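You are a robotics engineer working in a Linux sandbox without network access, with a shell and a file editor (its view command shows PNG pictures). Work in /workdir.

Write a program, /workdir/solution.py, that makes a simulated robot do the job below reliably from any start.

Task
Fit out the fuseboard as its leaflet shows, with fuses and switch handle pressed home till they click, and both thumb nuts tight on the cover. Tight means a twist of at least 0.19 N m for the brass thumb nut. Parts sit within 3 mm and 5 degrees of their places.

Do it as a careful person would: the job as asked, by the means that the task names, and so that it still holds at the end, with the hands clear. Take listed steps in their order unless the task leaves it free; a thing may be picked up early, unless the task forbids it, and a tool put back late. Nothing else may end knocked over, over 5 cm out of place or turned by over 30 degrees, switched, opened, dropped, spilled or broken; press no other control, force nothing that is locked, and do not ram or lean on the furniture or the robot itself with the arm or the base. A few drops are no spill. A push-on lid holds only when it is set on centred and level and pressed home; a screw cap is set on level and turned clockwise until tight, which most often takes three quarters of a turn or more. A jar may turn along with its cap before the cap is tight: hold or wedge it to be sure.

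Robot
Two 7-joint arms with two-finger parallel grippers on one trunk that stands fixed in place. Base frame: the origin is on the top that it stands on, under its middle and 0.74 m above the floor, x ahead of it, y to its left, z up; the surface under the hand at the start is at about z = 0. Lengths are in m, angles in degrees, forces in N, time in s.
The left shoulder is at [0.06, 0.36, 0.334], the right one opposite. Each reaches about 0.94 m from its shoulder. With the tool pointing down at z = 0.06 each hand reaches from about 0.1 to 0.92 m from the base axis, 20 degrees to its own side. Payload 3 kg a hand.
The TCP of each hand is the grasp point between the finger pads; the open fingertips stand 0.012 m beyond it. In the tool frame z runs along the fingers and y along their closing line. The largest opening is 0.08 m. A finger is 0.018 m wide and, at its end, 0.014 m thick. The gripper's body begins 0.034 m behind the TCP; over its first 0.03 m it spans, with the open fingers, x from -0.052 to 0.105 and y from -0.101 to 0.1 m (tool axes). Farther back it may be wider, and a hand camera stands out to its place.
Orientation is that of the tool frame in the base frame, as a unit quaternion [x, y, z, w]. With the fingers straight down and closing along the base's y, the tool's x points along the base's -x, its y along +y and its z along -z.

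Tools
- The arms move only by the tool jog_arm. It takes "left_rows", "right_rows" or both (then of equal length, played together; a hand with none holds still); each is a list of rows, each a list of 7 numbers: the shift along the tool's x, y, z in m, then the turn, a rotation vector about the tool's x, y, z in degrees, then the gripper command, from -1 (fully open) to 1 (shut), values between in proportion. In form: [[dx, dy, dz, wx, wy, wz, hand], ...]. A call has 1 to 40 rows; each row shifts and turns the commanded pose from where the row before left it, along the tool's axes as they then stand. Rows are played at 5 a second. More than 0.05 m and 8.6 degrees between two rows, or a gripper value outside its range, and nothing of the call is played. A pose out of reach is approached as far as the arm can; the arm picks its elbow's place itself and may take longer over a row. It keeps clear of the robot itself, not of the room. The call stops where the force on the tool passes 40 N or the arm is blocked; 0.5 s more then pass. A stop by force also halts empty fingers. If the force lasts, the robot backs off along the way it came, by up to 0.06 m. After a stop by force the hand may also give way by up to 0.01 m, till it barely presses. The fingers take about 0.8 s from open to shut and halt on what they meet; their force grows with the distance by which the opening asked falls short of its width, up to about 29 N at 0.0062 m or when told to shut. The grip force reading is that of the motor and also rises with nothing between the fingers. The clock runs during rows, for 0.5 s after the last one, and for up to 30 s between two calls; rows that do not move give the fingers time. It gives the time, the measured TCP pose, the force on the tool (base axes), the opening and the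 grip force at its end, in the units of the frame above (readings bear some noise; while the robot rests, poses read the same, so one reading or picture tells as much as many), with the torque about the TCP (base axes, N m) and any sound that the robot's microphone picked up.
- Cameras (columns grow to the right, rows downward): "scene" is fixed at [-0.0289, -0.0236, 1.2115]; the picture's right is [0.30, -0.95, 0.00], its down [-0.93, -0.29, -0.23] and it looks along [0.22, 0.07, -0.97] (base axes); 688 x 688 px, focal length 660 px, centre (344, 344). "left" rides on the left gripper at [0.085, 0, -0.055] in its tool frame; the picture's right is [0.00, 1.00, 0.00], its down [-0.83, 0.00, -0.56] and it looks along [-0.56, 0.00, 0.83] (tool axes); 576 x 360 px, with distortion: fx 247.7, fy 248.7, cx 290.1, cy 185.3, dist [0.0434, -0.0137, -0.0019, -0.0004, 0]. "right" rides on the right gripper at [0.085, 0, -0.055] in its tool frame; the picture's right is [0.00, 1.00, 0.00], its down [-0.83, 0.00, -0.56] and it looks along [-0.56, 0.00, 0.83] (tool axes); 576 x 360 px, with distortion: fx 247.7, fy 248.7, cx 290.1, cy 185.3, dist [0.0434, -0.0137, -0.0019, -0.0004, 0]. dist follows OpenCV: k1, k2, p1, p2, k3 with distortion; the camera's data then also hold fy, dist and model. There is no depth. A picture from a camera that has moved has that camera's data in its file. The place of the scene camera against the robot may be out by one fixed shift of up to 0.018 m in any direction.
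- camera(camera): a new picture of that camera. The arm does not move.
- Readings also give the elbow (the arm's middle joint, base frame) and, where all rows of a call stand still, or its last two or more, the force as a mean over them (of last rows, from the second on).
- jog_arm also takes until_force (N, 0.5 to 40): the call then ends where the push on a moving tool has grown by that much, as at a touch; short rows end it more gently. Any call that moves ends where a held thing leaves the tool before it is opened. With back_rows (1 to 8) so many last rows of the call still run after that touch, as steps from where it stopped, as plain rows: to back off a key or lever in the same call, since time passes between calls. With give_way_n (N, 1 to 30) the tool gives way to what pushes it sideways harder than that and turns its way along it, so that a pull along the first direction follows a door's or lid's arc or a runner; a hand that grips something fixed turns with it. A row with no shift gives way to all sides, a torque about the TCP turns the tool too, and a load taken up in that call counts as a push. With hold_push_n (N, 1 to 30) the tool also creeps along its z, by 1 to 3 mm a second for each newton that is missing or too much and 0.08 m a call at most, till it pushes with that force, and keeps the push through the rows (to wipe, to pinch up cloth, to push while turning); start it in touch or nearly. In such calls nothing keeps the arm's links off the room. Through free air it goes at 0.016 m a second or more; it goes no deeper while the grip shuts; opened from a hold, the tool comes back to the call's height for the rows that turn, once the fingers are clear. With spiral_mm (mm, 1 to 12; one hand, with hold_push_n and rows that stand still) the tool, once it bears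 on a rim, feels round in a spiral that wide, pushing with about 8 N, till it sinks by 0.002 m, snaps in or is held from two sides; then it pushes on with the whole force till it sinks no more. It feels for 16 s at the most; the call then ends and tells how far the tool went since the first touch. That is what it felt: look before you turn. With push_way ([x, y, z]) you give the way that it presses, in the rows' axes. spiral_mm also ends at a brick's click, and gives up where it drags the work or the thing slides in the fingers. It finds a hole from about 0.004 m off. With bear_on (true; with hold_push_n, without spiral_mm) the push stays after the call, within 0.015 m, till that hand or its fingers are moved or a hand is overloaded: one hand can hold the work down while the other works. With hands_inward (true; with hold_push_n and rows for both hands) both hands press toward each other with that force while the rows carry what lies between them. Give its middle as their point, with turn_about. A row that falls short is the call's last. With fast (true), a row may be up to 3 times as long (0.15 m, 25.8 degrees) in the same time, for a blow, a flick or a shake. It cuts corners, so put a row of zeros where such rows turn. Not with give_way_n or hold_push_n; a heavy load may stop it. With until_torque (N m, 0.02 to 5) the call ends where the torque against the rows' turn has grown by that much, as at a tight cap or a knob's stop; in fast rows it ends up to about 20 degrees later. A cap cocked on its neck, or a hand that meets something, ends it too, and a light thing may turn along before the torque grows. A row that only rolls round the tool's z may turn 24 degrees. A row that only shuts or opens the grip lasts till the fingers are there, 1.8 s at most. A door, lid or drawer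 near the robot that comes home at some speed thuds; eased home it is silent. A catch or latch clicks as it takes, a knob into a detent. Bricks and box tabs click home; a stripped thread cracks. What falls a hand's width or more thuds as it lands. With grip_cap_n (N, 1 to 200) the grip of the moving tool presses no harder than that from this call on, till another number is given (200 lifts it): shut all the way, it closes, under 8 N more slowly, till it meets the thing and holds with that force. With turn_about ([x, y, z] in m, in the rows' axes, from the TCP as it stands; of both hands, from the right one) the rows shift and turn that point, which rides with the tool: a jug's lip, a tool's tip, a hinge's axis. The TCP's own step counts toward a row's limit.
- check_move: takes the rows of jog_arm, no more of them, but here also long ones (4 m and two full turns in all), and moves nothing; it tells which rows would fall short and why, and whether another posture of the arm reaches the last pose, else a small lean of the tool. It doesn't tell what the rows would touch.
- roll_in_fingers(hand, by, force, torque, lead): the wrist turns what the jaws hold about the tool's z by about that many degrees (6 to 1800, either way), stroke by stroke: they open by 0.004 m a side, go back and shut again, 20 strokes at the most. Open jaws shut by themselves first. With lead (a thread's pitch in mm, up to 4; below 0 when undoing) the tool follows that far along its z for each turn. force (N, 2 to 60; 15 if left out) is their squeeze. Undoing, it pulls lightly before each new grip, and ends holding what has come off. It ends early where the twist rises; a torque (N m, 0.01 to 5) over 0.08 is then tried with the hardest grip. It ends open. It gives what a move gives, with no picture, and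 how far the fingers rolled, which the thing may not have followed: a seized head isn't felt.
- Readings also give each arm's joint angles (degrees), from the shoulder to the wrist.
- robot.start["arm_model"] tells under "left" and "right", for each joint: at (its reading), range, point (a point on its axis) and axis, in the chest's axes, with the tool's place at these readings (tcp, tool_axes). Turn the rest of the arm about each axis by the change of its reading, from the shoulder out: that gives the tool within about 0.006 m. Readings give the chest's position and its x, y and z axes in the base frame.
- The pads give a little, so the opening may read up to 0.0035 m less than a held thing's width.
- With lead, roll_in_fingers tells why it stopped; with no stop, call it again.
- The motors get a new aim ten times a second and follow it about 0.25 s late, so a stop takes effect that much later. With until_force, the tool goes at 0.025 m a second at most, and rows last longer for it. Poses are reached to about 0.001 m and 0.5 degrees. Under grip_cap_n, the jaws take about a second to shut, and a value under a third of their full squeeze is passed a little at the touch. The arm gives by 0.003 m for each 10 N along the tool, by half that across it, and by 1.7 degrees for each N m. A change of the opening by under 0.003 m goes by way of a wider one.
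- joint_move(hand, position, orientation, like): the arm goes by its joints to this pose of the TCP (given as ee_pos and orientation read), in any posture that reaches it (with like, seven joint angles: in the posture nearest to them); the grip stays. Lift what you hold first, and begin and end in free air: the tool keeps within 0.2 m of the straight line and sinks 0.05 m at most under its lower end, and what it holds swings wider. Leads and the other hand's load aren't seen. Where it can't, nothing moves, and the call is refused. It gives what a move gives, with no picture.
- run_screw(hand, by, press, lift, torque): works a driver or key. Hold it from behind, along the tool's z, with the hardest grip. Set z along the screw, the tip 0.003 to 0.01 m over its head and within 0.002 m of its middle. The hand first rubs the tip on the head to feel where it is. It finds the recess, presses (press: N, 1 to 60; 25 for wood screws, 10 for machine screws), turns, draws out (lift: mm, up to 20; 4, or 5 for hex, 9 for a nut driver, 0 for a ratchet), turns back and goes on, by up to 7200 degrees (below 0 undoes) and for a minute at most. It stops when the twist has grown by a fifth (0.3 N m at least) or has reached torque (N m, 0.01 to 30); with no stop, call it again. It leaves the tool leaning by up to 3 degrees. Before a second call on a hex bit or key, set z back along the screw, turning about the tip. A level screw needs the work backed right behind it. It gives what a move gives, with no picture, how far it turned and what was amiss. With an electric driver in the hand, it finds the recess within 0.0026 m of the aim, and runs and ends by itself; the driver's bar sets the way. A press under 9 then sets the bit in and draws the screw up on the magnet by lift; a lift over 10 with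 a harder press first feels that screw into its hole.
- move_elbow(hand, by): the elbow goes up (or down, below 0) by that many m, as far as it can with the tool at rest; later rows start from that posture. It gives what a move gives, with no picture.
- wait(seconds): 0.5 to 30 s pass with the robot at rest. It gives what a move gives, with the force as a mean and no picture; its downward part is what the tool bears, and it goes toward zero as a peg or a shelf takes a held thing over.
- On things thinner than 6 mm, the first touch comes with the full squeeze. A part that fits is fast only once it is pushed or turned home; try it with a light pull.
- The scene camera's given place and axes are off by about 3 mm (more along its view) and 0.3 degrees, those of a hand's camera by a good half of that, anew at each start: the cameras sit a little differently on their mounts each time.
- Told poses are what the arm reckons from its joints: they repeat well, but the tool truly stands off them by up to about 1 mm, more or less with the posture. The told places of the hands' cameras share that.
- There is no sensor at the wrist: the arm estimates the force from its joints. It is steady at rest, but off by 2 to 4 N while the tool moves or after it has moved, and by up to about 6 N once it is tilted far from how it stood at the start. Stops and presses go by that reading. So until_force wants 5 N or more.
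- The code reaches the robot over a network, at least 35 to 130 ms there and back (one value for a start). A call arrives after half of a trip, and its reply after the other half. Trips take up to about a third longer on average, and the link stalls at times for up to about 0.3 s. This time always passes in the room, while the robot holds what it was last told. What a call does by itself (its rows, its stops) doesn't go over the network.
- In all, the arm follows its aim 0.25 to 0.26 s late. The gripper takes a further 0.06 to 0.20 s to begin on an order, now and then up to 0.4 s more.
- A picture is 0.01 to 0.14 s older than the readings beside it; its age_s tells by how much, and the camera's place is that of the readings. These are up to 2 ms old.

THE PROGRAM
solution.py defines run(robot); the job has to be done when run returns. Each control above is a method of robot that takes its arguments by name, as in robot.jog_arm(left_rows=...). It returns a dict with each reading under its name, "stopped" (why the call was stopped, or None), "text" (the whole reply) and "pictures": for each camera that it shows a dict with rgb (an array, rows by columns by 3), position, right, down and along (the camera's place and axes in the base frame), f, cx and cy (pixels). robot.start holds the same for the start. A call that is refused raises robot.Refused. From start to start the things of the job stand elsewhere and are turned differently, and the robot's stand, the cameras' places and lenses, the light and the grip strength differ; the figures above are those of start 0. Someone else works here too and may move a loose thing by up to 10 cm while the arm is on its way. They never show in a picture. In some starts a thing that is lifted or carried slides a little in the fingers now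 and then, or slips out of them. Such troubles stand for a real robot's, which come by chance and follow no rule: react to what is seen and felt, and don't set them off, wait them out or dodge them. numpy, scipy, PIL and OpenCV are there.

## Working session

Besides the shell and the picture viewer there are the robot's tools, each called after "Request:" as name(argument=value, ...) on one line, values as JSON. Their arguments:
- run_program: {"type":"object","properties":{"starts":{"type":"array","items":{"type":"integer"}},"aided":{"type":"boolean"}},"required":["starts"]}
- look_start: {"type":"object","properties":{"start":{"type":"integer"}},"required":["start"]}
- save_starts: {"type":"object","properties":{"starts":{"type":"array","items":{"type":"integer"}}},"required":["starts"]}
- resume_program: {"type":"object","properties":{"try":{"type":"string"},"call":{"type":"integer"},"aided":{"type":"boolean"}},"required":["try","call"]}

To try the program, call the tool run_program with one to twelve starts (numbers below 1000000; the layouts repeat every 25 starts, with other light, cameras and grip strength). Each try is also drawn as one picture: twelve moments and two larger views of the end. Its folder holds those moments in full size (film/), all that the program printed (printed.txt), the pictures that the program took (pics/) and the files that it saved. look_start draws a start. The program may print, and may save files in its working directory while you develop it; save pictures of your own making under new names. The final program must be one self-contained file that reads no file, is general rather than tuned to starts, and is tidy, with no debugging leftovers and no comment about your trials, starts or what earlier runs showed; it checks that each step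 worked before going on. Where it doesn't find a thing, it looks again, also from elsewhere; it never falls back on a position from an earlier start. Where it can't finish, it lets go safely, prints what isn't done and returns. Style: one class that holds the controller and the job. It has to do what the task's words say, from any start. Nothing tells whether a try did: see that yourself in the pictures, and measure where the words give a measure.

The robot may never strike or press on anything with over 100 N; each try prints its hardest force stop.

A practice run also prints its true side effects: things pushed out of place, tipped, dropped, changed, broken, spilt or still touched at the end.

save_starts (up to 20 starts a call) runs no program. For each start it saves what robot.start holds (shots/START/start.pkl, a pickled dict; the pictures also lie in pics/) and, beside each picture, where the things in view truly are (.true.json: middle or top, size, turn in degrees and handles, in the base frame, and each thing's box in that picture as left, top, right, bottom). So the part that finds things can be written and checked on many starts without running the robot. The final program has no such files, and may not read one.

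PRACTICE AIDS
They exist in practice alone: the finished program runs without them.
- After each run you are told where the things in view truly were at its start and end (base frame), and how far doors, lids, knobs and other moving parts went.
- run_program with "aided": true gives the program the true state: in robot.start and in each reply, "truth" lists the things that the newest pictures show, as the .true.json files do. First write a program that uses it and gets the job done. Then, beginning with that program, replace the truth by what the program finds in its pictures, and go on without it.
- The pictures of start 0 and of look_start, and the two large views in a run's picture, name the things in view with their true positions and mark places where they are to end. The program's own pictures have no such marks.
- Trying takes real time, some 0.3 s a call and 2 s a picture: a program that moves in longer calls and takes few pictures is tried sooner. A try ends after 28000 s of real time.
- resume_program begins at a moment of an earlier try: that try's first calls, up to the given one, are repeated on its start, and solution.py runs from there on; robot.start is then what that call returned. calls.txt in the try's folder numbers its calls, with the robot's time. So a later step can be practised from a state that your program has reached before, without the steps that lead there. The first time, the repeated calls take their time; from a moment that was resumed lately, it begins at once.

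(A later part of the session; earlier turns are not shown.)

```bash
cd /workdir; sed -n 1,430p src/e_class.py
```

```text
# ---------------------------------------------------------------- the job

# Where each part's foot sits on the board, how far above that it may first touch (mm), and whether it clicks.
SEATS = {"shield": (58.5, 13, False), "carrier": (63.7, 11, True), "handle": (70.5, 10.5, True),
         "cover": (58.5, 61, False), "nut": (114.3, 5, False)}
# Spots on the left half of the table to look down on, and for each new search a set of its own.
SURVEYS = [[(0.14, 0.66), (0.38, 0.52), (0.44, 0.2), (0.2, 0.08)],
           [(0.0, 0.62), (0.35, 0.76), (0.58, 0.55), (0.33, 0.34), (0.55, 0.12), (0.1, 0.12), (0.3, 0.0)]]
UNSEEN = np.array([box((-100, 900), (-1200, 1200), (0, 270))])
HOVER_HEIGHT = 0.185
# How far the arm gives under each newton when it presses down.
GIVE = 0.45 * MM
PITCHES = sorted({0.0, *np.outer([1, -1], [10, 20, 28, 33, 40, 48, 52, 56]).ravel()}, key=abs)
# A nut: its foot's height on the board once it bears on the cover, the height of the TCP and the opening
# while it is turned, the degrees that run it down with some to spare, and the twist to be felt at the end.
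NUT_DOWN, NUT_GRIP, NUT_OPENING, NUT_TURNS, NUT_TWIST = 0.1085, 0.1245, 0.034, 2350, 0.21


class Fitter:
    """Drives the two arms and does the job."""

    def __init__(self, robot):
        self.robot, self.readings, self.clicked = robot, robot.start, False
        chest = np.array(robot.start["chest position"])
        self.arms = {hand: arm_chain(robot.start["arm_model"][hand], chest) for hand in HANDS}
        self.mounts = {hand: SimpleNamespace(shifts=[], error=np.eye(4), table=np.full(3, 135.0)) for hand in HANDS}
        self.aims = {hand: self.tool(hand) for hand in HANDS}
        self.openings = dict.fromkeys(HANDS, 0.08)
        self.loads = dict.fromkeys(HANDS)
        self.parked = {hand: self.parking(hand) for hand in HANDS}
        self.things, self.to_do, self.unseen, self.table = [], [], UNSEEN, None
        self.failed, self.memo = [], {}
        self.board, self.cover = self.add("board"), self.add("cover", "brown")
        self.add("rest")
        self.add("leaflet")

    def add(self, kind, paint=None):
        self.things.append(SimpleNamespace(kind=kind, paint=paint, shape=SHAPES[kind], pose=None, seat=None,
                                           hold=None, surface=None, last=None, score=0.0))
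        return self.things[-1]

    def lose(self, thing, near):
        thing.pose, thing.seat, thing.hold, thing.last = None, None, None, near

    def known(self, *left_out):
        return [thing for thing in self.things if thing.pose is not None and not any(thing is o for o in left_out)]

    # ---- the robot's state

    def note(self, reply):
        """Keeps a reply's readings, and whether a part has clicked home and not popped out again since."""
        self.readings = reply
        for sound in str(reply.get("heard")).replace(",", " ").split():
            self.clicked = {"snap": True, "pop": False}.get(sound, self.clicked)
        return not reply["stopped"]

    def tool(self, hand):
        rotation = Rotation.from_quat(self.readings[hand + "_orientation"]).as_matrix()
        return frame(rotation, self.readings[hand + "_ee_pos"])

    def posture(self, hand):
        return np.radians(self.readings[hand + "_joint angles"])

    def width(self, hand):
        return self.readings[hand + "_width"]

    def holding(self, hand):
        return self.loads[hand] is not None and self.width(hand) > 0.006

    def load_boxes(self, hand):
        load = self.loads[hand]
        return NOTHING if load is None else moved(load.hold, load.shape.boxes)

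    def arm_boxes(self, hand, posture):
        arm = self.arms[hand]
        return np.concatenate([link_boxes(arm, posture[None])[0],
                               moved(tool_poses(arm, posture[None])[0], hand_boxes(self.width(hand)))])

    def body_boxes(self):
        return np.concatenate([MAST] + [arm.base for arm in self.arms.values()])

    # ---- short moves

    def command(self, hand):
        return float(np.clip(1 - self.openings[hand] / 0.04, -1, 1))

    def jog(self, hand, rows, end, **options):
        """Plays rows that should bring the tool to an end pose; False where it was stopped or fell short."""
        arrived = all(self.note(self.robot.jog_arm(**{hand + "_rows": rows[first:first + 40]}, **options))
                      for first in range(0, len(rows), 40))
        give = 0.005 + 0.0006 * np.linalg.norm(self.readings[hand + "_wrist_force"])
        arrived = arrived and apart(self.tool(hand), end) < give and angle(self.tool(hand), end) < 6
        self.aims[hand] = end if arrived else self.tool(hand)
        return arrived

    def glide(self, hand, *poses, step=0.03, **options):
        """Moves the tool through the poses in straight lines."""
        return self.jog(hand, *jog_rows([self.aims[hand], *poses], step, self.command(hand)), **options)

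    def roll(self, hand, opening, degrees):
        """Sets the fingers, turns the tool about its own axis (clockwise if positive) and lets it come to rest."""
        self.openings[hand], count = opening, int(np.ceil(abs(degrees) / 24))
        steps = [0] + [round(degrees / count, 1)] * count + [0, 0]
        rows = [[0] * 5 + [step, self.command(hand)] for step in steps]
        return self.jog(hand, rows, self.aims[hand] @ turn("z", sum(steps)))

    def grip(self, hand, opening):
        self.openings[hand] = min(opening, 0.08)
        self.note(self.robot.jog_arm(**{hand + "_rows": [[0] * 6 + [self.command(hand)]]}))

    def in_reach(self, hand, poses):
        rows, _ = jog_rows([self.aims[hand], *poses], 0.03, self.command(hand))
        return "every row is in reach" in self.robot.check_move(**{hand + "_rows": rows[:40]})["text"]

    # ---- long moves

    def obstacles(self, hand, *left_out, other_parked=True):
        other = HANDS[hand == "left"]
        other_arm = self.arm_boxes(other, self.parked[other] if other_parked else self.posture(other))
        return np.concatenate([boxes_of(self.known(*left_out)), self.unseen, TABLE, grown(MAST, 3 * MM),
                               grown(other_arm, KEEP_OFF / 2), grown(self.arms[other].base, KEEP_OFF)])

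    def room(self, hand, postures, opening, load, obstacles):
        """How far the arm, the hand and its load stay from everything, for each posture."""
        arm, gripper = self.arms[hand], hand_boxes(opening)
        tools, links = tool_poses(arm, postures), link_boxes(arm, postures)[:, 3:]
        gaps = [clearance(moved(tools, gripper), obstacles), clearance(links, obstacles) - 5 * MM,
                own_clearance(arm, postures, gripper)]
        if len(load):
            bare = np.concatenate([grown(obstacles, -KEEP_OFF / 2), self.body_boxes(), arm.links[:1]])
            gaps.append(clearance(moved(tools, load), bare))
        return np.min(gaps, axis=0)

    def postures_for(self, hand, pose, opening, load, obstacles, margin):
        """The clear postures that reach a pose, the easiest first."""
        arm = self.arms[hand]
        if np.linalg.norm(pose[:3, 3] - arm.point[1]) > 0.95:
            return []
        postures, reached = solve_postures(arm, pose, seed_postures(arm, pose))
        postures = postures[reached & (self.room(hand, postures, opening, load, obstacles) > margin)]
        return list(postures[np.argsort(awkwardness(arm, postures))])

    def rest_posture(self, hand, toward, roll=REST_POSTURE[6]):
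        x, y = np.array(toward[:2]) - self.arms[hand].point[0, :2]
        return np.array([np.arctan2(y, x) * self.arms[hand].axis[0, 2], *REST_POSTURE[1:6], roll])

    def parking(self, hand, point=None):
        """A posture out to the arm's side; given a point, the shoulder is turned and leant out of its way too."""
        posture = self.rest_posture(hand, (0.12, 2 * self.arms[hand].point[0, 1]))
        if point is not None:
            toward = self.rest_posture(hand, point)[0] - posture[0]
            swing = (toward + np.pi / 2) % np.pi - np.pi / 2
            tilt = -0.2 * np.sign(np.cos(toward - swing))
            shoulder = np.clip(posture[0] + swing, -2.7, 2.7)
            posture[:6] = shoulder, tilt, posture[0] - shoulder, 2.15 - tilt * np.cos(swing), 0, 1.55
        return posture

    def route(self, hand, goal):
        """Postures between which the arm can go straight, by its joints, to the goal; None if there are none."""
        start, arm = self.posture(hand), self.arms[hand]
        setting = self.width(hand), self.load_boxes(hand), self.obstacles(hand, other_parked=False)
        a, b = (self.rest_posture(hand, tool_poses(arm, end[None])[0, :3, 3], end[6]) for end in (start, goal))
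        ahead = self.rest_posture(hand, (1, arm.point[0, 1]), (start[6] + goal[6]) / 2)
        for margin, vias in product((0.018, 0.008), (
                [], [(start + goal) / 3 + (a + b) / 6], [(a + b) / 2], [a], [b], [a, b], [ahead], [a, ahead, b])):
            path = [start, *vias, goal]
            legs = (self.room(hand, np.linspace(p, q, 32), *setting) for p, q in zip(path, path[1:]))
            if all(gaps.min() > min(margin, gaps[0] - 2 * MM, max(gaps[-1] - 2 * MM, 0)) for gaps in legs):
                return path
        return None

    def swing_to(self, hand, posture, tool):
        """Goes by the joints; gives whether the arm got there, or None where the robot refuses."""
        try:
            arrived = self.note(self.robot.joint_move(
                hand=hand, position=tool[:3, 3].tolist(), like=np.degrees(posture).tolist(),
                orientation=Rotation.from_matrix(tool[:3, :3]).as_quat().tolist()))
        except self.robot.Refused:
            return None
        self.aims[hand] = tool if arrived else self.tool(hand)
        return arrived

    def travel(self, hand, goal):
        """Takes the arm to a posture; False where it found no way, was stopped or lost its load.

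        Near the other arm the robot refuses joint moves sooner than rows, so short stretches there are jogged.
        """
        if self.tool(hand)[2, 3] < HOVER_HEIGHT - 0.02:
            self.glide(hand, raised(self.aims[hand], HOVER_HEIGHT - self.aims[hand][2, 3]), until_force=15)
        path = self.route(hand, goal)
        if path is None:
            return False
        legs = [(start, end) for start, end in zip(path, path[1:]) if abs(end - start).max() > 0.01]
        while legs:
            start, end = legs.pop(0)
            tools = tool_poses(self.arms[hand], np.linspace(start, end, 21))
            points = tools[:, :3, 3]
            swerve = np.linalg.norm(points - np.linspace(points[0], points[-1], 21), axis=1).max()
            straight = swerve < 0.16 and points[:, 2].min() > points[[0, -1], 2].min() - 0.04
            arrived = self.swing_to(hand, end, tools[-1]) if straight else None
            if arrived is None and abs(end - start).max() > 0.35:
                legs[:0] = [(start, (start + end) / 2), ((start + end) / 2, end)]
            elif arrived is None:
                arrived = self.in_reach(hand, tools[10::10]) and self.glide(hand, *tools[10::10])
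            if arrived is not None and not arrived:
                return False
        return True

    def is_parked(self, hand):
        return abs(self.posture(hand) - self.parked[hand])[:6].max() < 0.25

    def park(self, hand):
        return self.is_parked(hand) or self.travel(hand, self.parked[hand])

    def make_way_for(self, hand):
        other = HANDS[hand == "left"]
        if not (self.park(other) or self.park(hand) and self.park(other)):
            raise RuntimeError(f"the {other} arm can't get out of the way")

    # ---- looking

    def view_from(self, hand, picture):
        other = HANDS[hand == "left"]
        screens = [moved(self.tool(hand), hand_boxes(self.width(hand))[:4]), self.body_boxes(),
                   self.arm_boxes(hand, self.posture(hand))[:5], self.arm_boxes(other, self.posture(other))]
        return make_view(picture, self.tool(hand), self.mounts[hand], np.concatenate(screens))

    def look(self, hand):
        return self.view_from(hand, self.robot.camera(camera=hand)["pictures"][hand])

    def look_from(self, hand, poses):
        """A list with the view from the first of these tool poses that the hand gets to, or an empty one."""
        self.make_way_for(hand)
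        setting = self.width(hand), self.load_boxes(hand), self.obstacles(hand)
        for pose in poses:
            for posture in self.postures_for(hand, pose, *setting, 0.012)[:1]:
                if self.travel(hand, posture):
                    return [self.look(hand)]
        return []

    def look_down(self, hand, spot, distance, swing=0.0):
        x, y = np.array(spot[:2]) - self.arms[hand].point[0, :2]
        facing = np.degrees(np.arctan2(y, x)) + swing
        return self.look_from(hand, [aim_camera((*spot[:2], 0), distance + farther, facing, pitch)
                                     for farther, pitch in ((0, 34), (0, 50), (0.08, 34), (0, 15), (0.1, 0))])

    def look_round(self, spots, swing=0.0):
        views = []
        for hand, side in zip(HANDS, (1, -1)):
            self.grip(hand, 0.0)
            for x, y in spots:
                views += self.look_down(hand, (x, y * side), 0.42, swing * side)
            views += self.look_from(hand, [aim_camera((0.68, 0.1 * side, 0.1), 0.52, -15 * side, -10)])
        return views

    def look_at_board(self, hand):
        views = []
        for yaw in heading(self.board.pose) + np.array([0, 180]):
            views += self.look_from(hand, [aim_camera(centre_of(self.board), distance, yaw + aside, pitch) for
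                                           aside in (0, 45, -45) for distance, pitch in ((0.24, 0), (0.3, 30))])
        return views

    def move_board(self, pose):
        """Takes over a measured pose of the board, as far as it can have moved on the table."""
        self.board.pose = shift(*pose[:2, 3]) @ turn("z", heading(pose))
        for thing in self.things:
            if thing.seat is not None:
                thing.pose = self.board.pose @ thing.seat

    def find_large(self, views, thing):
        """Finds the board, the cover, the rest or the leaflet in pictures taken from high up."""
        score, pose = sweep(views, thing.kind)
        if score > LEAST_SWEEP[thing.kind]:
            thing.pose = fit_edges(views, thing.shape, pose, [10, 10, 0.01, 0.01, 0.01, 4], NOTHING, (6, 5, 4, 3, 2))
            if thing is self.board:
                self.move_board(thing.pose)

    def calibrate(self, views):
        """Fits the cameras' mounts together with the board and the small parts."""
        things = [thing for thing in self.known() if thing is self.board or thing.kind not in PATCHES]
        bodies = [(thing.shape, thing.pose, [5, 5, 0.01, 0.01, 0.01, 4], boxes_of(self.known(thing, self.cover)))
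                  for thing in things]
        for thing, pose in zip(things, fit_together(views, bodies, (5, 4, 3, 3, 2, 2), [1.5, 1.5, 2.5, 0.3, 0.3, 0.3])):
            thing.pose = pose

    def observe(self, views):
        """Checks the loose things that these pictures show against them, and looks for those that are missing."""
        eyes, doubtful, faint = np.array([view.told[:3, 3] for view in views]), [], []
        for thing in self.known():
            if thing.paint and thing.seat is None:
                screens, before = boxes_of(self.known(thing, self.cover)), thing.pose
                near = np.linalg.norm(eyes - centre_of(thing), axis=1).min() < (0.33 if len(views) == 1 else 0.7)
                if near and agreement(views, thing, thing.pose, screens)[1] > (0.15 if thing is self.cover else 0.5):
                    thing.score, thing.pose = settle(views, thing, thing.pose, screens)
                    if thing.score < (FAINT_MATCH if thing is self.cover else SURE_MATCH):
                        doubtful.append((thing.score, thing, thing.pose))
                        faint += [(thing, before)] if thing.score > FAINT_MATCH else []
                        self.lose(thing, centre_of(thing, before))
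        missing = [thing for thing in self.things if thing.pose is None and thing.hold is None]
        find_parts(views, [thing for thing in missing if thing.kind not in PATCHES], self.known(), doubtful)
        for thing, before in faint:
            if thing.pose is None and clearance(moved(before, thing.shape.boxes), boxes_of(self.known())) > -8 * MM:
                thing.pose = before
        for thing in missing:
            if thing.kind in PATCHES and len(views) > 1:
                self.find_large(views, thing)

    def survey(self):
        """Finds everything, calibrates the cameras and reads the board's label; gives the ways' colours."""
        views = [self.view_from(hand, self.robot.start["pictures"][hand]) for hand in HANDS]
        for spots in SURVEYS:
            views += self.look_round(spots)
            self.observe(views)
            if len(self.known()) == len(self.things):
                break
        if self.board.pose is None:
            raise RuntimeError("the fuseboard is nowhere to be seen")
        self.unseen = UNSEEN.copy()
        self.unseen[0, :4] = raised(UNSEEN[0, :4], -0.2)
        self.calibrate(views)
        for hand in HANDS[::-1]:
            views += self.look_at_board(hand)
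        self.calibrate(views)
        order = read_label(views, self.board)
        if order is None:
            raise RuntimeError("the fuseboard's label can't be read")
        for kind, paint in [*product(("shield", "carrier"), order), ("handle", "orange")] + [("nut", "brass")] * 2:
            self.add(kind, paint)
        self.observe(views)
        if any(thing.pose is None for thing in self.things):
            views += self.look_round(SURVEYS[1], 40)
            self.observe(views)
        self.calibrate(views)
        self.table = ConvexHull(np.vstack([apply(thing.pose, thing.shape.corners)[:, :2] for thing in self.known()]))
        self.unseen = NOTHING
        return order

    def search(self, wanted):
        """Looks for lost things round the places where they were last, then everywhere till a wanted one is found."""
        for thing in self.things:
            if thing.pose is None and thing.last is not None:
                hand = HANDS[int(thing.last[1] < 0)]
                self.grip(hand, 0.0)
                views = [view for swing in (-50, 50) for view in self.look_down(hand, thing.last, 0.38, swing)]
                self.observe(views or [self.look(hand)])
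                thing.last = None
        for spots, swing in zip(SURVEYS * 2, (0, 0, 60, -60)):
            if any(thing.pose is not None for thing in wanted):
                return
            self.observe(self.look_round(spots, swing))
        if all(thing.pose is None for thing in wanted):
            raise RuntimeError(f"no {wanted[0].paint} {wanted[0].kind} is to be seen")

    # ---- planning

    def hovers(self, low, height):
        """Poses at this height above a low one: straight back or up, else away from the nearer base and tilted."""
        outward = min(((low[:3, 3] - arm.point[0]) * [1, 1, 0] for arm in self.arms.values()), key=np.linalg.norm)
        backward = np.array([0, 0, 1]) - low[:3, 2]
        yield shift(*backward / backward[2] * height) @ low
        yield raised(low, height)
        for aside, (out, tilt) in product((0, 50, -50), ((0.06, 0), (0.12, 0), (0.04, 20), (0.1, 30))):
            way = turn("z", aside)[:3, :3] @ unit(outward)
            tilted = Rotation.from_rotvec(np.cross([0, 0, 1], way) * np.radians(tilt)).as_matrix()
            yield frame(tilted @ low[:3, :3], low[:3, 3] + way * out + [0, 0, height])

    def descent(self, hand, pose, rise, opening, load, obstacles):
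        """A way down to a tool pose, straight for the last rise: the hover above it, and what it all costs."""
        if any(hand == other and apart(pose, missed) < 0.02 and angle(pose, missed) < 7
               for other, missed in self.failed):
            return None
        arm, low = self.arms[hand], raised(pose, rise)
        hanging = (pose[2, 3] - moved(pose, load)[:, 2, 3] + load[:, 4, 2]).max(initial=0.012)
        height = max(HOVER_HEIGHT, 0.14 + hanging, low[2, 3] + 0.03) - low[2, 3]

        def follow(posture, start, end, carried):
            postures, reached = solve_postures(arm, between(start, end, np.linspace(0, 1, 7)),
                                               np.tile(posture, (7, 1)), 20)
            smooth = reached.all() and abs(np.diff(postures, axis=0)).max() < 0.4
            gaps = self.room(hand, postures, opening, carried, obstacles) if smooth else np.zeros(1)
            return postures, gaps

        for posture in self.postures_for(hand, pose, opening, NOTHING, obstacles, 2 * MM)[:2]:
            lower, gaps = follow(posture, pose, low, NOTHING)
            for style, hover in enumerate(self.hovers(low, height) if gaps.min() > 2 * MM else ()):
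                upper, gaps = follow(lower[-1], low, hover, load)
                if gaps.min() > 2 * MM and gaps[-1] > 0.012:
                    cost = 0.5 * awkwardness(arm, np.vstack([lower, upper])).max() + 0.1 * min(style, 4)
                    return SimpleNamespace(pose=pose, low=low, hover=hover, posture=upper[-1], lowest=lower[0], cost=cost)
        return None

    def remembered(self, key, pose, work_out):
        """Saves working out the same thing twice within one round of planning."""
        key = (key, *pose[:3].round(4).ravel())
        if key not in self.memo:
            self.memo[key] = work_out()
        return self.memo[key]

    def free_grasps(self, thing, pose, pitch, makeshift, around):
        """The grasps on a thing that leave room for the hand, with the best few tool poses of each."""
        grasps = []
        for grasp in grasps_on(thing.shape, pose, pitch, makeshift):
            tight, roomy = (crowding(clearance(moved(grasp.tools, hand_boxes(grasp.span + gap)), around, 0.01)) + cost
                            for gap, cost in ((0.005, 0.7), (0.011, 0)))
            costs = grasp.costs + np.minimum(tight, roomy) + abs(pitch) / 20
            few = np.argsort(costs)[:min(40, np.isfinite(costs).sum())]
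            if len(few):
                grasp.openings = grasp.span + np.where(tight < roomy, 0.005, 0.011)[few]
                grasp.tools, grasp.holds, grasp.costs = grasp.tools[few], grasp.holds[few], costs[few]
                grasps.append(grasp)
        return grasps

    def plan(self, thing, pose, targets, rise, most_slant, makeshift=False):
        """The cheapest way to take a thing from a pose to one of the targets: hand, grasp and both descents."""
        bases = [grown(arm.base, KEEP_OFF) for arm in self.arms.values()]
        around = np.concatenate([boxes_of(self.known(thing)), TABLE, grown(MAST, 3 * MM), *bases])
        obstacles = {hand: self.obstacles(hand, thing) for hand in HANDS}
        best = hopeless = SimpleNamespace(cost=np.inf)

        def way_down(hand, tool, height, opening, hold):
            load = moved(hold, thing.shape.boxes)
            return self.remembered((hand, opening), tool, lambda: self.descent(
                hand, tool, height, opening, load, obstacles[hand])) or hopeless

        for pitch in PITCHES:
            if abs(pitch) / 20 + 0.5 > best.cost:
                break
            options = []
```

```bash
cd /workdir; sed -n 430,850p src/e_class.py
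```

```text
            options = []
            for grasp, target in product(self.remembered((pitch, makeshift, id(thing)), pose, lambda: self.free_grasps(
                    thing, pose, pitch, makeshift, around)), targets):
                places = target @ inverse(grasp.holds)
                slant = 180 - lean(places[0])
                if slant < most_slant and grasp.costs[0] + 0.3 < best.cost:
                    gaps = clearance(moved(places, hand_boxes(grasp.width + 0.011)), around, 0.01)
                    costs = grasp.costs + crowding(gaps) + (slant / 45) ** 2
                    options.append((costs.min(), grasp, costs.argmin(), target))
            for (cost, grasp, k, target), hand in product(sorted(options, key=lambda option: option[0]), HANDS):
                cost += 0.3 * self.is_parked(hand)
                if cost + 0.3 < best.cost:
                    hold = grasp.holds[k]
                    pick = way_down(hand, grasp.tools[k], 0.04, grasp.openings[k], hold)
                    if cost + pick.cost + 0.15 < best.cost:
                        cost += pick.cost + way_down(hand, target @ inverse(hold), rise, grasp.width + 0.011, hold).cost
                        if cost < best.cost:
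                            best = SimpleNamespace(cost=cost, hand=hand, pick=pick, hold=hold, width=grasp.width,
                                                   span=grasp.span, opening=grasp.openings[k], target=target)
        return None if best is hopeless else best

    def targets_at(self, thing, seat):
        """The poses in which a thing fits a seat on the board."""
        spins = [turn("z", spin) for spin in np.arange(0.0, 360, thing.shape.spin or 30)]
        if thing.kind == "shield":
            spins += [spin @ thing.shape.rests[0] @ shift(z=thing.shape.size[2]) @ UPSIDE_DOWN for spin in spins]
        return self.board.pose @ seat @ np.array(spins)

    def plan_to_seat(self, thing, pose, seat, most_slant=30):
        return self.plan(thing, pose, self.targets_at(thing, seat), (SEATS[thing.kind][1] + 8) * MM, most_slant)

    def free_spots(self, thing, near):
        """Places on the table with room round them, the handiest first."""
        spots = np.mgrid[0.1:0.7:0.025, -0.7:0.7:0.025].reshape(2, -1).T
        spots = spots[(spots @ self.table.equations[:, :2].T + self.table.equations[:, 2]).max(1) < 0]
        around = np.concatenate([boxes_of(self.known(thing)), self.body_boxes()])
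        column = np.array([box((0, 0), (0, 0), (10, 30))])
        gaps = clearance(moved(shift(*spots.T), column), around, 0.13) - thing.shape.size[:2].min() / 2
        reach = np.array([np.linalg.norm(spots - arm.point[0, :2], axis=1) for arm in self.arms.values()])
        costs = (-12 * gaps + 6 * np.maximum(0.36 - reach, 0).sum(0) + 2 * np.maximum(reach - 0.65, 0).sum(0)
                 + np.linalg.norm(spots - near[:2], axis=1))
        chosen = []
        for k in np.argsort(costs):
            if gaps[k] > 0.035 and all(np.linalg.norm(spots[k] - spot) > 0.07 for spot in chosen + [near[:2]]):
                chosen.append(spots[k])
        return chosen[:10]

    def targets_on(self, thing, spot, rest):
        """The poses in which a thing can lie at a spot in this way without touching anything."""
        middle = shift(*-centre_of(thing, rest)[:2]) @ rest
        targets = shift(*spot) @ turn("z", np.arange(0.0, 360, 30)) @ middle
        return targets[clearance(moved(targets, thing.shape.boxes), boxes_of(self.known(thing))) > 0.015]

    def plan_righting(self, thing, pose, seat, spots):
        """A move to one of the spots that turns a thing more nearly upright; if upright, it can be seated from there."""
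        flat = thing.kind == "shield" and lean(pose) > 135
        for rest, spot in product(thing.shape.rests, spots):
            if lean(rest) < 1 or lean(rest) < lean(pose) - 45 and not flat:
                plan = self.plan(thing, pose, self.targets_on(thing, spot, rest), 0.03, 68, makeshift=lean(pose) > 135)
                if plan and (lean(rest) > 1 or self.plan_to_seat(thing, plan.target, seat)):
                    return plan
        return None

    def plan_shifting(self, thing, pose, seat, spots):
        """A move, by any grasp that will do, to a spot where a thing lies as before but can be got at."""
        rest = shift(z=-apply(pose, thing.shape.corners)[:, 2].min()) @ pose
        for spot in spots:
            targets = list(self.targets_on(thing, spot, rest))
            for _ in range(4):
                plan = self.plan(thing, pose, targets, 0.03, 68, makeshift=True)
                if plan is None:
                    break
                if self.plan_to_seat(thing, plan.target, seat) or self.plan_righting(thing, plan.target, seat, [spot]):
                    return plan
                targets = [target for target in targets if angle(target, plan.target) > 40]
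        return None

    def plan_next_move(self, things, seat):
        """One of the things and a plan for it: straight to the seat if there is a good one, else by way of the table."""
        for stage, thing in product(range(4), things):
            for hand, arm in self.arms.items():
                if np.linalg.norm((centre_of(thing) - arm.point[0])[:2]) < 0.28:
                    self.parked[hand] = self.parking(hand, centre_of(thing))
            self.memo.clear()
            if stage in (0, 3):
                plan = self.plan_to_seat(thing, thing.pose, seat, 45 if stage else 30)
            else:
                planner = self.plan_righting if stage == 1 else self.plan_shifting
                plan = planner(thing, thing.pose, seat, self.free_spots(thing, centre_of(thing)))
            if plan:
                plan.thing, plan.direct = thing, stage in (0, 3)
                return plan
        return None

    def way_to(self, hand, targets, rise):
        """Carries the load to a hover above the handiest of the targets; gives that descent, or None."""
        thing, ways = self.loads[hand], []
        opening, obstacles = self.width(hand) + 0.011, self.obstacles(hand)
        places = targets @ inverse(thing.hold)
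        for target, place, cost in zip(targets, places, crowding(
                clearance(moved(places, hand_boxes(opening)), obstacles, 0.01) + 0.5 * MM)):
            way = np.isfinite(cost) and lean(place) > 110 and self.descent(
                hand, place, rise, opening, self.load_boxes(hand), obstacles)
            if way:
                way.target, way.cost = target, way.cost + cost + 0.1 * abs(way.posture - self.posture(hand)).max()
                ways.append(way)
        for way in sorted(ways, key=lambda way: way.cost):
            if self.travel(hand, way.posture) and self.in_reach(hand, [way.low, way.pose]):
                return way
            if not self.holding(hand):
                break
            self.failed.append((hand, way.pose))
        return None

    # ---- handling

    def fetch(self, thing, plan):
        """Picks a thing up; False where it has been moved, is out of reach or isn't in the fingers."""
        hand, pick, planned = plan.hand, plan.pick, thing.pose
        self.make_way_for(hand)
        self.grip(hand, plan.opening)
        self.failed.append((hand, pick.pose))
        if not (self.travel(hand, pick.posture) and self.in_reach(hand, [pick.low, pick.pose])):
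            return False
        for height in (0.04, 0.0):
            self.observe([self.look(hand)])
            if thing.pose is None or apart(thing.pose, planned) > 0.008 or angle(thing.pose, planned) > 10:
                break
            grasp = thing.pose @ inverse(planned) @ pick.pose
            if clearance(moved(grasp, hand_boxes(plan.opening)), boxes_of(self.known(thing))) < 1 * MM:
                break
            self.glide(hand, raised(grasp, height), **({} if height else {"step": 0.005, "until_force": 9}))
            if apart(self.tool(hand), raised(grasp, height)) > 2.5 * MM:
                break
        else:
            self.grip(hand, 0.0)
            if plan.width - 4 * MM < self.width(hand) < plan.width + 2 * MM:
                self.failed.pop()
                self.take_up(hand, thing, grasp @ plan.hold)
                self.glide(hand, raised(grasp, 0.02), step=0.015)
                self.glide(hand, raised(grasp, 0.04), pick.hover)
                return self.holding(hand)
            self.grip(hand, plan.opening)
            self.lose(thing, centre_of(thing))
        self.withdraw(hand, pick)
        return False

    def take_up(self, hand, thing, pose):
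        """Notes how a thing that the fingers have just closed on sits in them, and how it looks there."""
        view = self.look(hand)
        thing.hold = fit_hold(view, thing.shape, inverse(view.tool) @ pose)
        thing.surface = surface_of(view, thing.shape, view.tool @ thing.hold)
        thing.pose, thing.last, self.loads[hand] = None, None, thing

    def withdraw(self, hand, way):
        aim = self.aims[hand]
        self.glide(hand, raised(aim, max(0, way.low[2, 3] - aim[2, 3])), way.hover)

    def release(self, hand):
        """Takes the load off the fingers and opens them."""
        self.glide(hand, self.tool(hand))
        self.grip(hand, self.width(hand) + 0.012)
        self.forget_load(hand)

    def forget_load(self, hand):
        if self.loads[hand] is not None:
            self.loads[hand].hold = self.loads[hand] = None

    def measure_load(self, hand):
        """Measures how the load sits in the fingers now, and gives the picture."""
        view, thing = self.look(hand), self.loads[hand]
        slide, thing.score = slide_in_fingers(view, thing)
        if not np.allclose(slide, np.eye(4)):
            thing.hold = fit_hold(view, thing.shape, slide @ thing.hold)
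        view.screens = np.concatenate([view.screens, moved(self.tool(hand), self.load_boxes(hand))
                                       if thing is not self.cover else NOTHING])
        return view

    def measure_board(self, view):
        """The board's pose as this picture has it, with the arm's own error; None where it isn't there."""
        screens = boxes_of(self.known(self.board, self.cover))
        pose = fit_edges([view], self.board.shape, self.board.pose, [1.5, 1.5, 1, 0.15, 0.15, 0.4], screens,
                         (5, 4, 3, 2, 2))
        self.board.score = agreement([view], self.board, pose, screens)[0]
        return pose if self.board.score > 0.3 else None

    def set_down(self, hand, targets):
        """Stands the load on the table at one of the targets; False where it is still in the fingers."""
        thing = self.loads[hand]
        way = self.way_to(hand, targets, 0.03)
        if way is None:
            return not self.holding(hand)
        for height in (0.03, -0.5 * MM):
            self.measure_load(hand)
            self.glide(hand, raised(way.target @ inverse(thing.hold), height),
                       **({} if height > 0 else {"step": 0.003, "until_force": 8}))
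            if not self.holding(hand):
                self.withdraw(hand, way)
                return True
        self.release(hand)
        thing.pose = way.target
        self.glide(hand, raised(self.aims[hand], 0.04), step=0.01)
        self.glide(hand, way.hover)
        self.observe([self.look(hand)])
        return True

    def put_aside(self, hand):
        """Stands the load on any free spot, as nearly the way it hangs as it can lie."""
        thing = self.loads[hand]
        hanging = self.tool(hand) @ thing.hold
        for rest in sorted(thing.shape.rests, key=lambda rest: -rest[2, :3] @ hanging[2, :3]):
            for spot in self.free_spots(thing, hanging[:3, 3]):
                if self.set_down(hand, self.targets_on(thing, spot, rest)):
                    return
        raise RuntimeError(f"there is no place to put the {thing.kind} down")

    def feel_for_seat(self, hand, force):
        """Lets the robot feel round with the load till it sinks, and then push it down with this force."""
        self.note(self.robot.jog_arm(**{hand + "_rows": [[0] * 6 + [self.command(hand)]] * 3}, hold_push_n=force,
                                     spiral_mm=3, push_way=(-self.tool(hand)[2, :3]).tolist()))
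        self.aims[hand] = self.tool(hand)

    def press_home(self, hand, goal, clicks):
        """Lowers the load into its seat, where the tool is at the goal; True once it is home."""
        def offset():
            return ((self.tool(hand) - goal) @ hold)[:3, 3]

        def is_home():
            return self.clicked if clicks else offset()[2] < 1.5 * MM and np.linalg.norm(offset()) < 3.5 * MM

        hold, self.clicked = self.loads[hand].hold, False
        self.glide(hand, raised(goal, -1.5 * MM), step=0.003, until_force=7)
        if self.holding(hand) and not is_home() and offset()[2] > (4.5 if clicks else 2.5) * MM:
            self.feel_for_seat(hand, 18 if clicks else 9)
        for force in (13, 19, 25, 28) if clicks else (10,):
            if self.holding(hand) and not is_home() and np.linalg.norm(offset()) < 6 * MM:
                self.glide(hand, shift(*offset()) @ raised(goal, -force * GIVE), step=0.002)
        return self.holding(hand) and is_home()

    def insert(self, hand, seat):
        """Fits the load into its seat and lets go of it; False where that didn't come off."""
        thing = self.loads[hand]
        _, entry, clicks = SEATS[thing.kind]
        way = self.way_to(hand, self.targets_at(thing, seat), (entry + 8) * MM)
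        if way is None:
            return False
        fitted = inverse(self.board.pose) @ way.target
        for attempt in range(5):
            if not self.holding(hand):
                break
            board = self.measure_board(self.measure_load(hand))
            if board is None:
                self.withdraw(hand, way)
                self.find_board_again(hand)
                return False
            self.move_board(board)
            goal = board @ fitted @ inverse(thing.hold)
            if clearance(moved(goal, hand_boxes(self.width(hand))), boxes_of(self.known())) < 0.5 * MM:
                break
            if attempt == 0:
                self.glide(hand, raised(goal, min(0.07, self.aims[hand][2, 3] - goal[2, 3])),
                           raised(goal, (entry + 8) * MM), step=0.02)
            elif self.glide(hand, raised(goal, (entry + 2) * MM)) and self.press_home(hand, goal, clicks):
                self.release(hand)
                self.glide(hand, raised(self.aims[hand], 0.045), step=0.015)
                seated = self.is_seated(hand, thing, fitted) and (self.clicked or not clicks)
                thing.seat = fitted if seated else None
                self.withdraw(hand, way)
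                return seated
            else:
                self.glide(hand, raised(self.aims[hand], (goal - self.aims[hand])[2, 3] + (entry + 8) * MM), step=0.008)
        self.withdraw(hand, way)
        return False

    def is_seated(self, hand, thing, fitted):
        """Looks whether a thing that was just let go of sits in its place, and notes where it is."""
        view = self.look(hand)
        board = self.measure_board(view)
        expected = (self.board.pose if board is None else board) @ fitted
        screens = boxes_of(self.known(self.board))
        pose = fit_edges([view], thing.shape, expected, [1.5, 1.5, 1.5, 1.5, 1.5, 1.5 if thing.shape.spin else 0.01],
                         screens, (5, 4, 3, 2, 2))
        thing.score = agreement([view], thing, pose, screens)[0]
        seated = thing.score > 0.15 and apart(pose, expected) < 7 * MM
        thing.pose = self.board.pose @ fitted if seated else pose
        if not seated and thing.score < GOOD_MATCH:
            self.lose(thing, pose[:3, 3])
        return seated

    def find_board_again(self, hand):
        views = sum((self.look_down(hand, centre_of(self.board), 0.45, swing) for swing in (-50, 50)), [])
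        if views:
            self.find_large(views, self.board)

    # ---- the steps

    def install(self, kind, paint, x):
        """Brings a loose part of this sort into its seat at x on the board, whatever it takes; gives the part."""
        seat, dead_ends = shift(x * MM, 0, SEATS[kind][0] * MM), 0
        wanted = [thing for thing in self.things if (thing.kind, thing.paint) == (kind, paint) and thing.seat is None]
        self.failed.clear()
        for _ in range(20):
            self.search(wanted)
            found = [thing for thing in wanted if thing.pose is not None]
            plan = self.plan_next_move(sorted(found, key=lambda thing: lean(thing.pose) > 20), seat)
            if plan is None:
                dead_ends += 1
                if dead_ends == 3:
                    break
                for thing in found:
                    self.lose(thing, centre_of(thing))
                self.failed.clear()
                continue
            hand, thing = plan.hand, plan.thing
            if self.fetch(thing, plan):
                if not plan.direct:
                    self.set_down(hand, plan.target[None])
                elif self.insert(hand, seat) or self.holding(hand) and self.insert(hand, seat):
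                    return thing
            if self.holding(hand):
                self.put_aside(hand)
            if self.loads[hand] is not None:
                print(f"The {paint} {kind} slipped out of the fingers.")
                self.forget_load(hand)
                self.lose(thing, self.tool(hand)[:3, 3])
        raise RuntimeError(f"the {paint} {kind} can't be seated")

    def reach_for_nut(self, nut):
        """Brings a hand above a nut on its stud; gives the hand, its way down and how far it can roll each way."""
        ways, swings = [], np.arange(12.0, 109, 12)
        for hand, yaw in product(HANDS, np.arange(0.0, 360, 30)):
            pose, obstacles = pointing_down((*nut.pose[:2, 3], NUT_GRIP), yaw), self.obstacles(hand, nut)
            way = self.descent(hand, pose, 0.03, NUT_OPENING, NOTHING, obstacles)
            if way:
                rolled = way.lowest + np.radians(np.outer(np.outer(swings, [1, -1]), np.arange(7) == 6))
                low, high = self.arms[hand].limits[6] + [0.3, -0.3]
                free = (self.room(hand, rolled, NUT_OPENING, NOTHING, obstacles) > 3 * MM)
                free &= (low < rolled[:, 6]) & (rolled[:, 6] < high)
                swing = 12 * np.cumprod(free.reshape(-1, 2).all(1)).sum()
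                if swing:
                    ways.append((way.cost + 108 / swing + 0.3 * self.is_parked(hand), hand, way, swing))
        for _, hand, way, swing in sorted(ways, key=lambda entry: entry[0]):
            self.make_way_for(hand)
            self.grip(hand, NUT_OPENING)
            sweep_poses = [way.pose @ turn("z", degrees) for degrees in (-swing, 0, swing)]
            if self.travel(hand, way.posture) and self.in_reach(hand, [way.low, way.pose, *sweep_poses]):
                return hand, way, swing
        raise RuntimeError("a thumb nut is out of reach")

    def twist_on_nut(self, hand):
        """The greatest twist that the nut bears in a few short turns, each with a new grip."""
        twists = []
        while len(twists) < 5 and max(twists, default=0) < NUT_TWIST:
            self.roll(hand, 0.0, 6)
            held = self.readings[hand + "_wrist_torque"][2]
            self.grip(hand, NUT_OPENING)
            twists.append(held - self.readings[hand + "_wrist_torque"][2])
        self.roll(hand, NUT_OPENING, -6 * len(twists))
        return max(twists)

    def tighten(self, nut):
        """Runs a nut down its stud with the hardest grip, stroke by stroke; True once it is felt to be tight."""
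        for _ in range(3):
            hand, way, swing = self.reach_for_nut(nut)
            self.glide(hand, way.low)
            board = self.measure_board(self.look(hand))
            if board is not None:
                break
            self.withdraw(hand, way)
            self.find_board_again(hand)
        else:
            raise RuntimeError("the fuseboard can't be made out")
        self.move_board(board)
        middle = frame(way.pose[:3, :3], (*(board @ nut.seat)[:2, 3], NUT_GRIP))
        self.glide(hand, middle, step=0.01, until_force=9)
        tight = False
        for turned in np.arange(1, 1.6 * NUT_TURNS / (2 * swing)) * 2 * swing:
            if not self.roll(hand, NUT_OPENING, -2 * swing if turned > 2 * swing else -swing):
                self.glide(hand, middle @ turn("z", -swing))
            tight = turned > NUT_TURNS + 2 * swing and self.twist_on_nut(hand) >= NUT_TWIST
            if tight:
                break
            self.roll(hand, 0.0, 2 * swing)
            if abs(self.width(hand) - nut.shape.size[0]) > 4 * MM:
                self.lose(nut, middle[:3, 3])
                break
        self.grip(hand, NUT_OPENING)
        self.glide(hand, middle)
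        self.withdraw(hand, way)
        if tight:
            nut.seat = shift(*nut.seat[:2, 3], NUT_DOWN)
        return tight

    def work(self):
        """Does the job, step by step as the leaflet lists it."""
        order = self.survey()
        self.to_do = [(kind, paint, x) for kind in ("shield", "carrier") for paint, x in zip(order, WAYS)]
        self.to_do += [("handle", "orange", 130.0), ("cover", "brown", np.mean(STUDS))]
        self.to_do += [("nut", "brass", x) for x in STUDS]
        self.carry_on()

    def carry_on(self):
        for step in list(self.to_do):
            thing = self.install(*step)
            if thing.kind != "nut" or self.tighten(thing) or thing.seat is None and self.tighten(self.install(*step)):
                self.to_do.remove(step)

    def stand_clear(self):
        for hand in HANDS:
            if self.holding(hand):
                self.put_aside(hand)
            self.park(hand)


def run(robot):
    fitter = Fitter(robot)
    try:
        fitter.work()
    except (RuntimeError, robot.Refused) as trouble:
        print(f"Stopped, because {trouble}. Not done: {fitter.to_do}")
    fitter.stand_clear()
```

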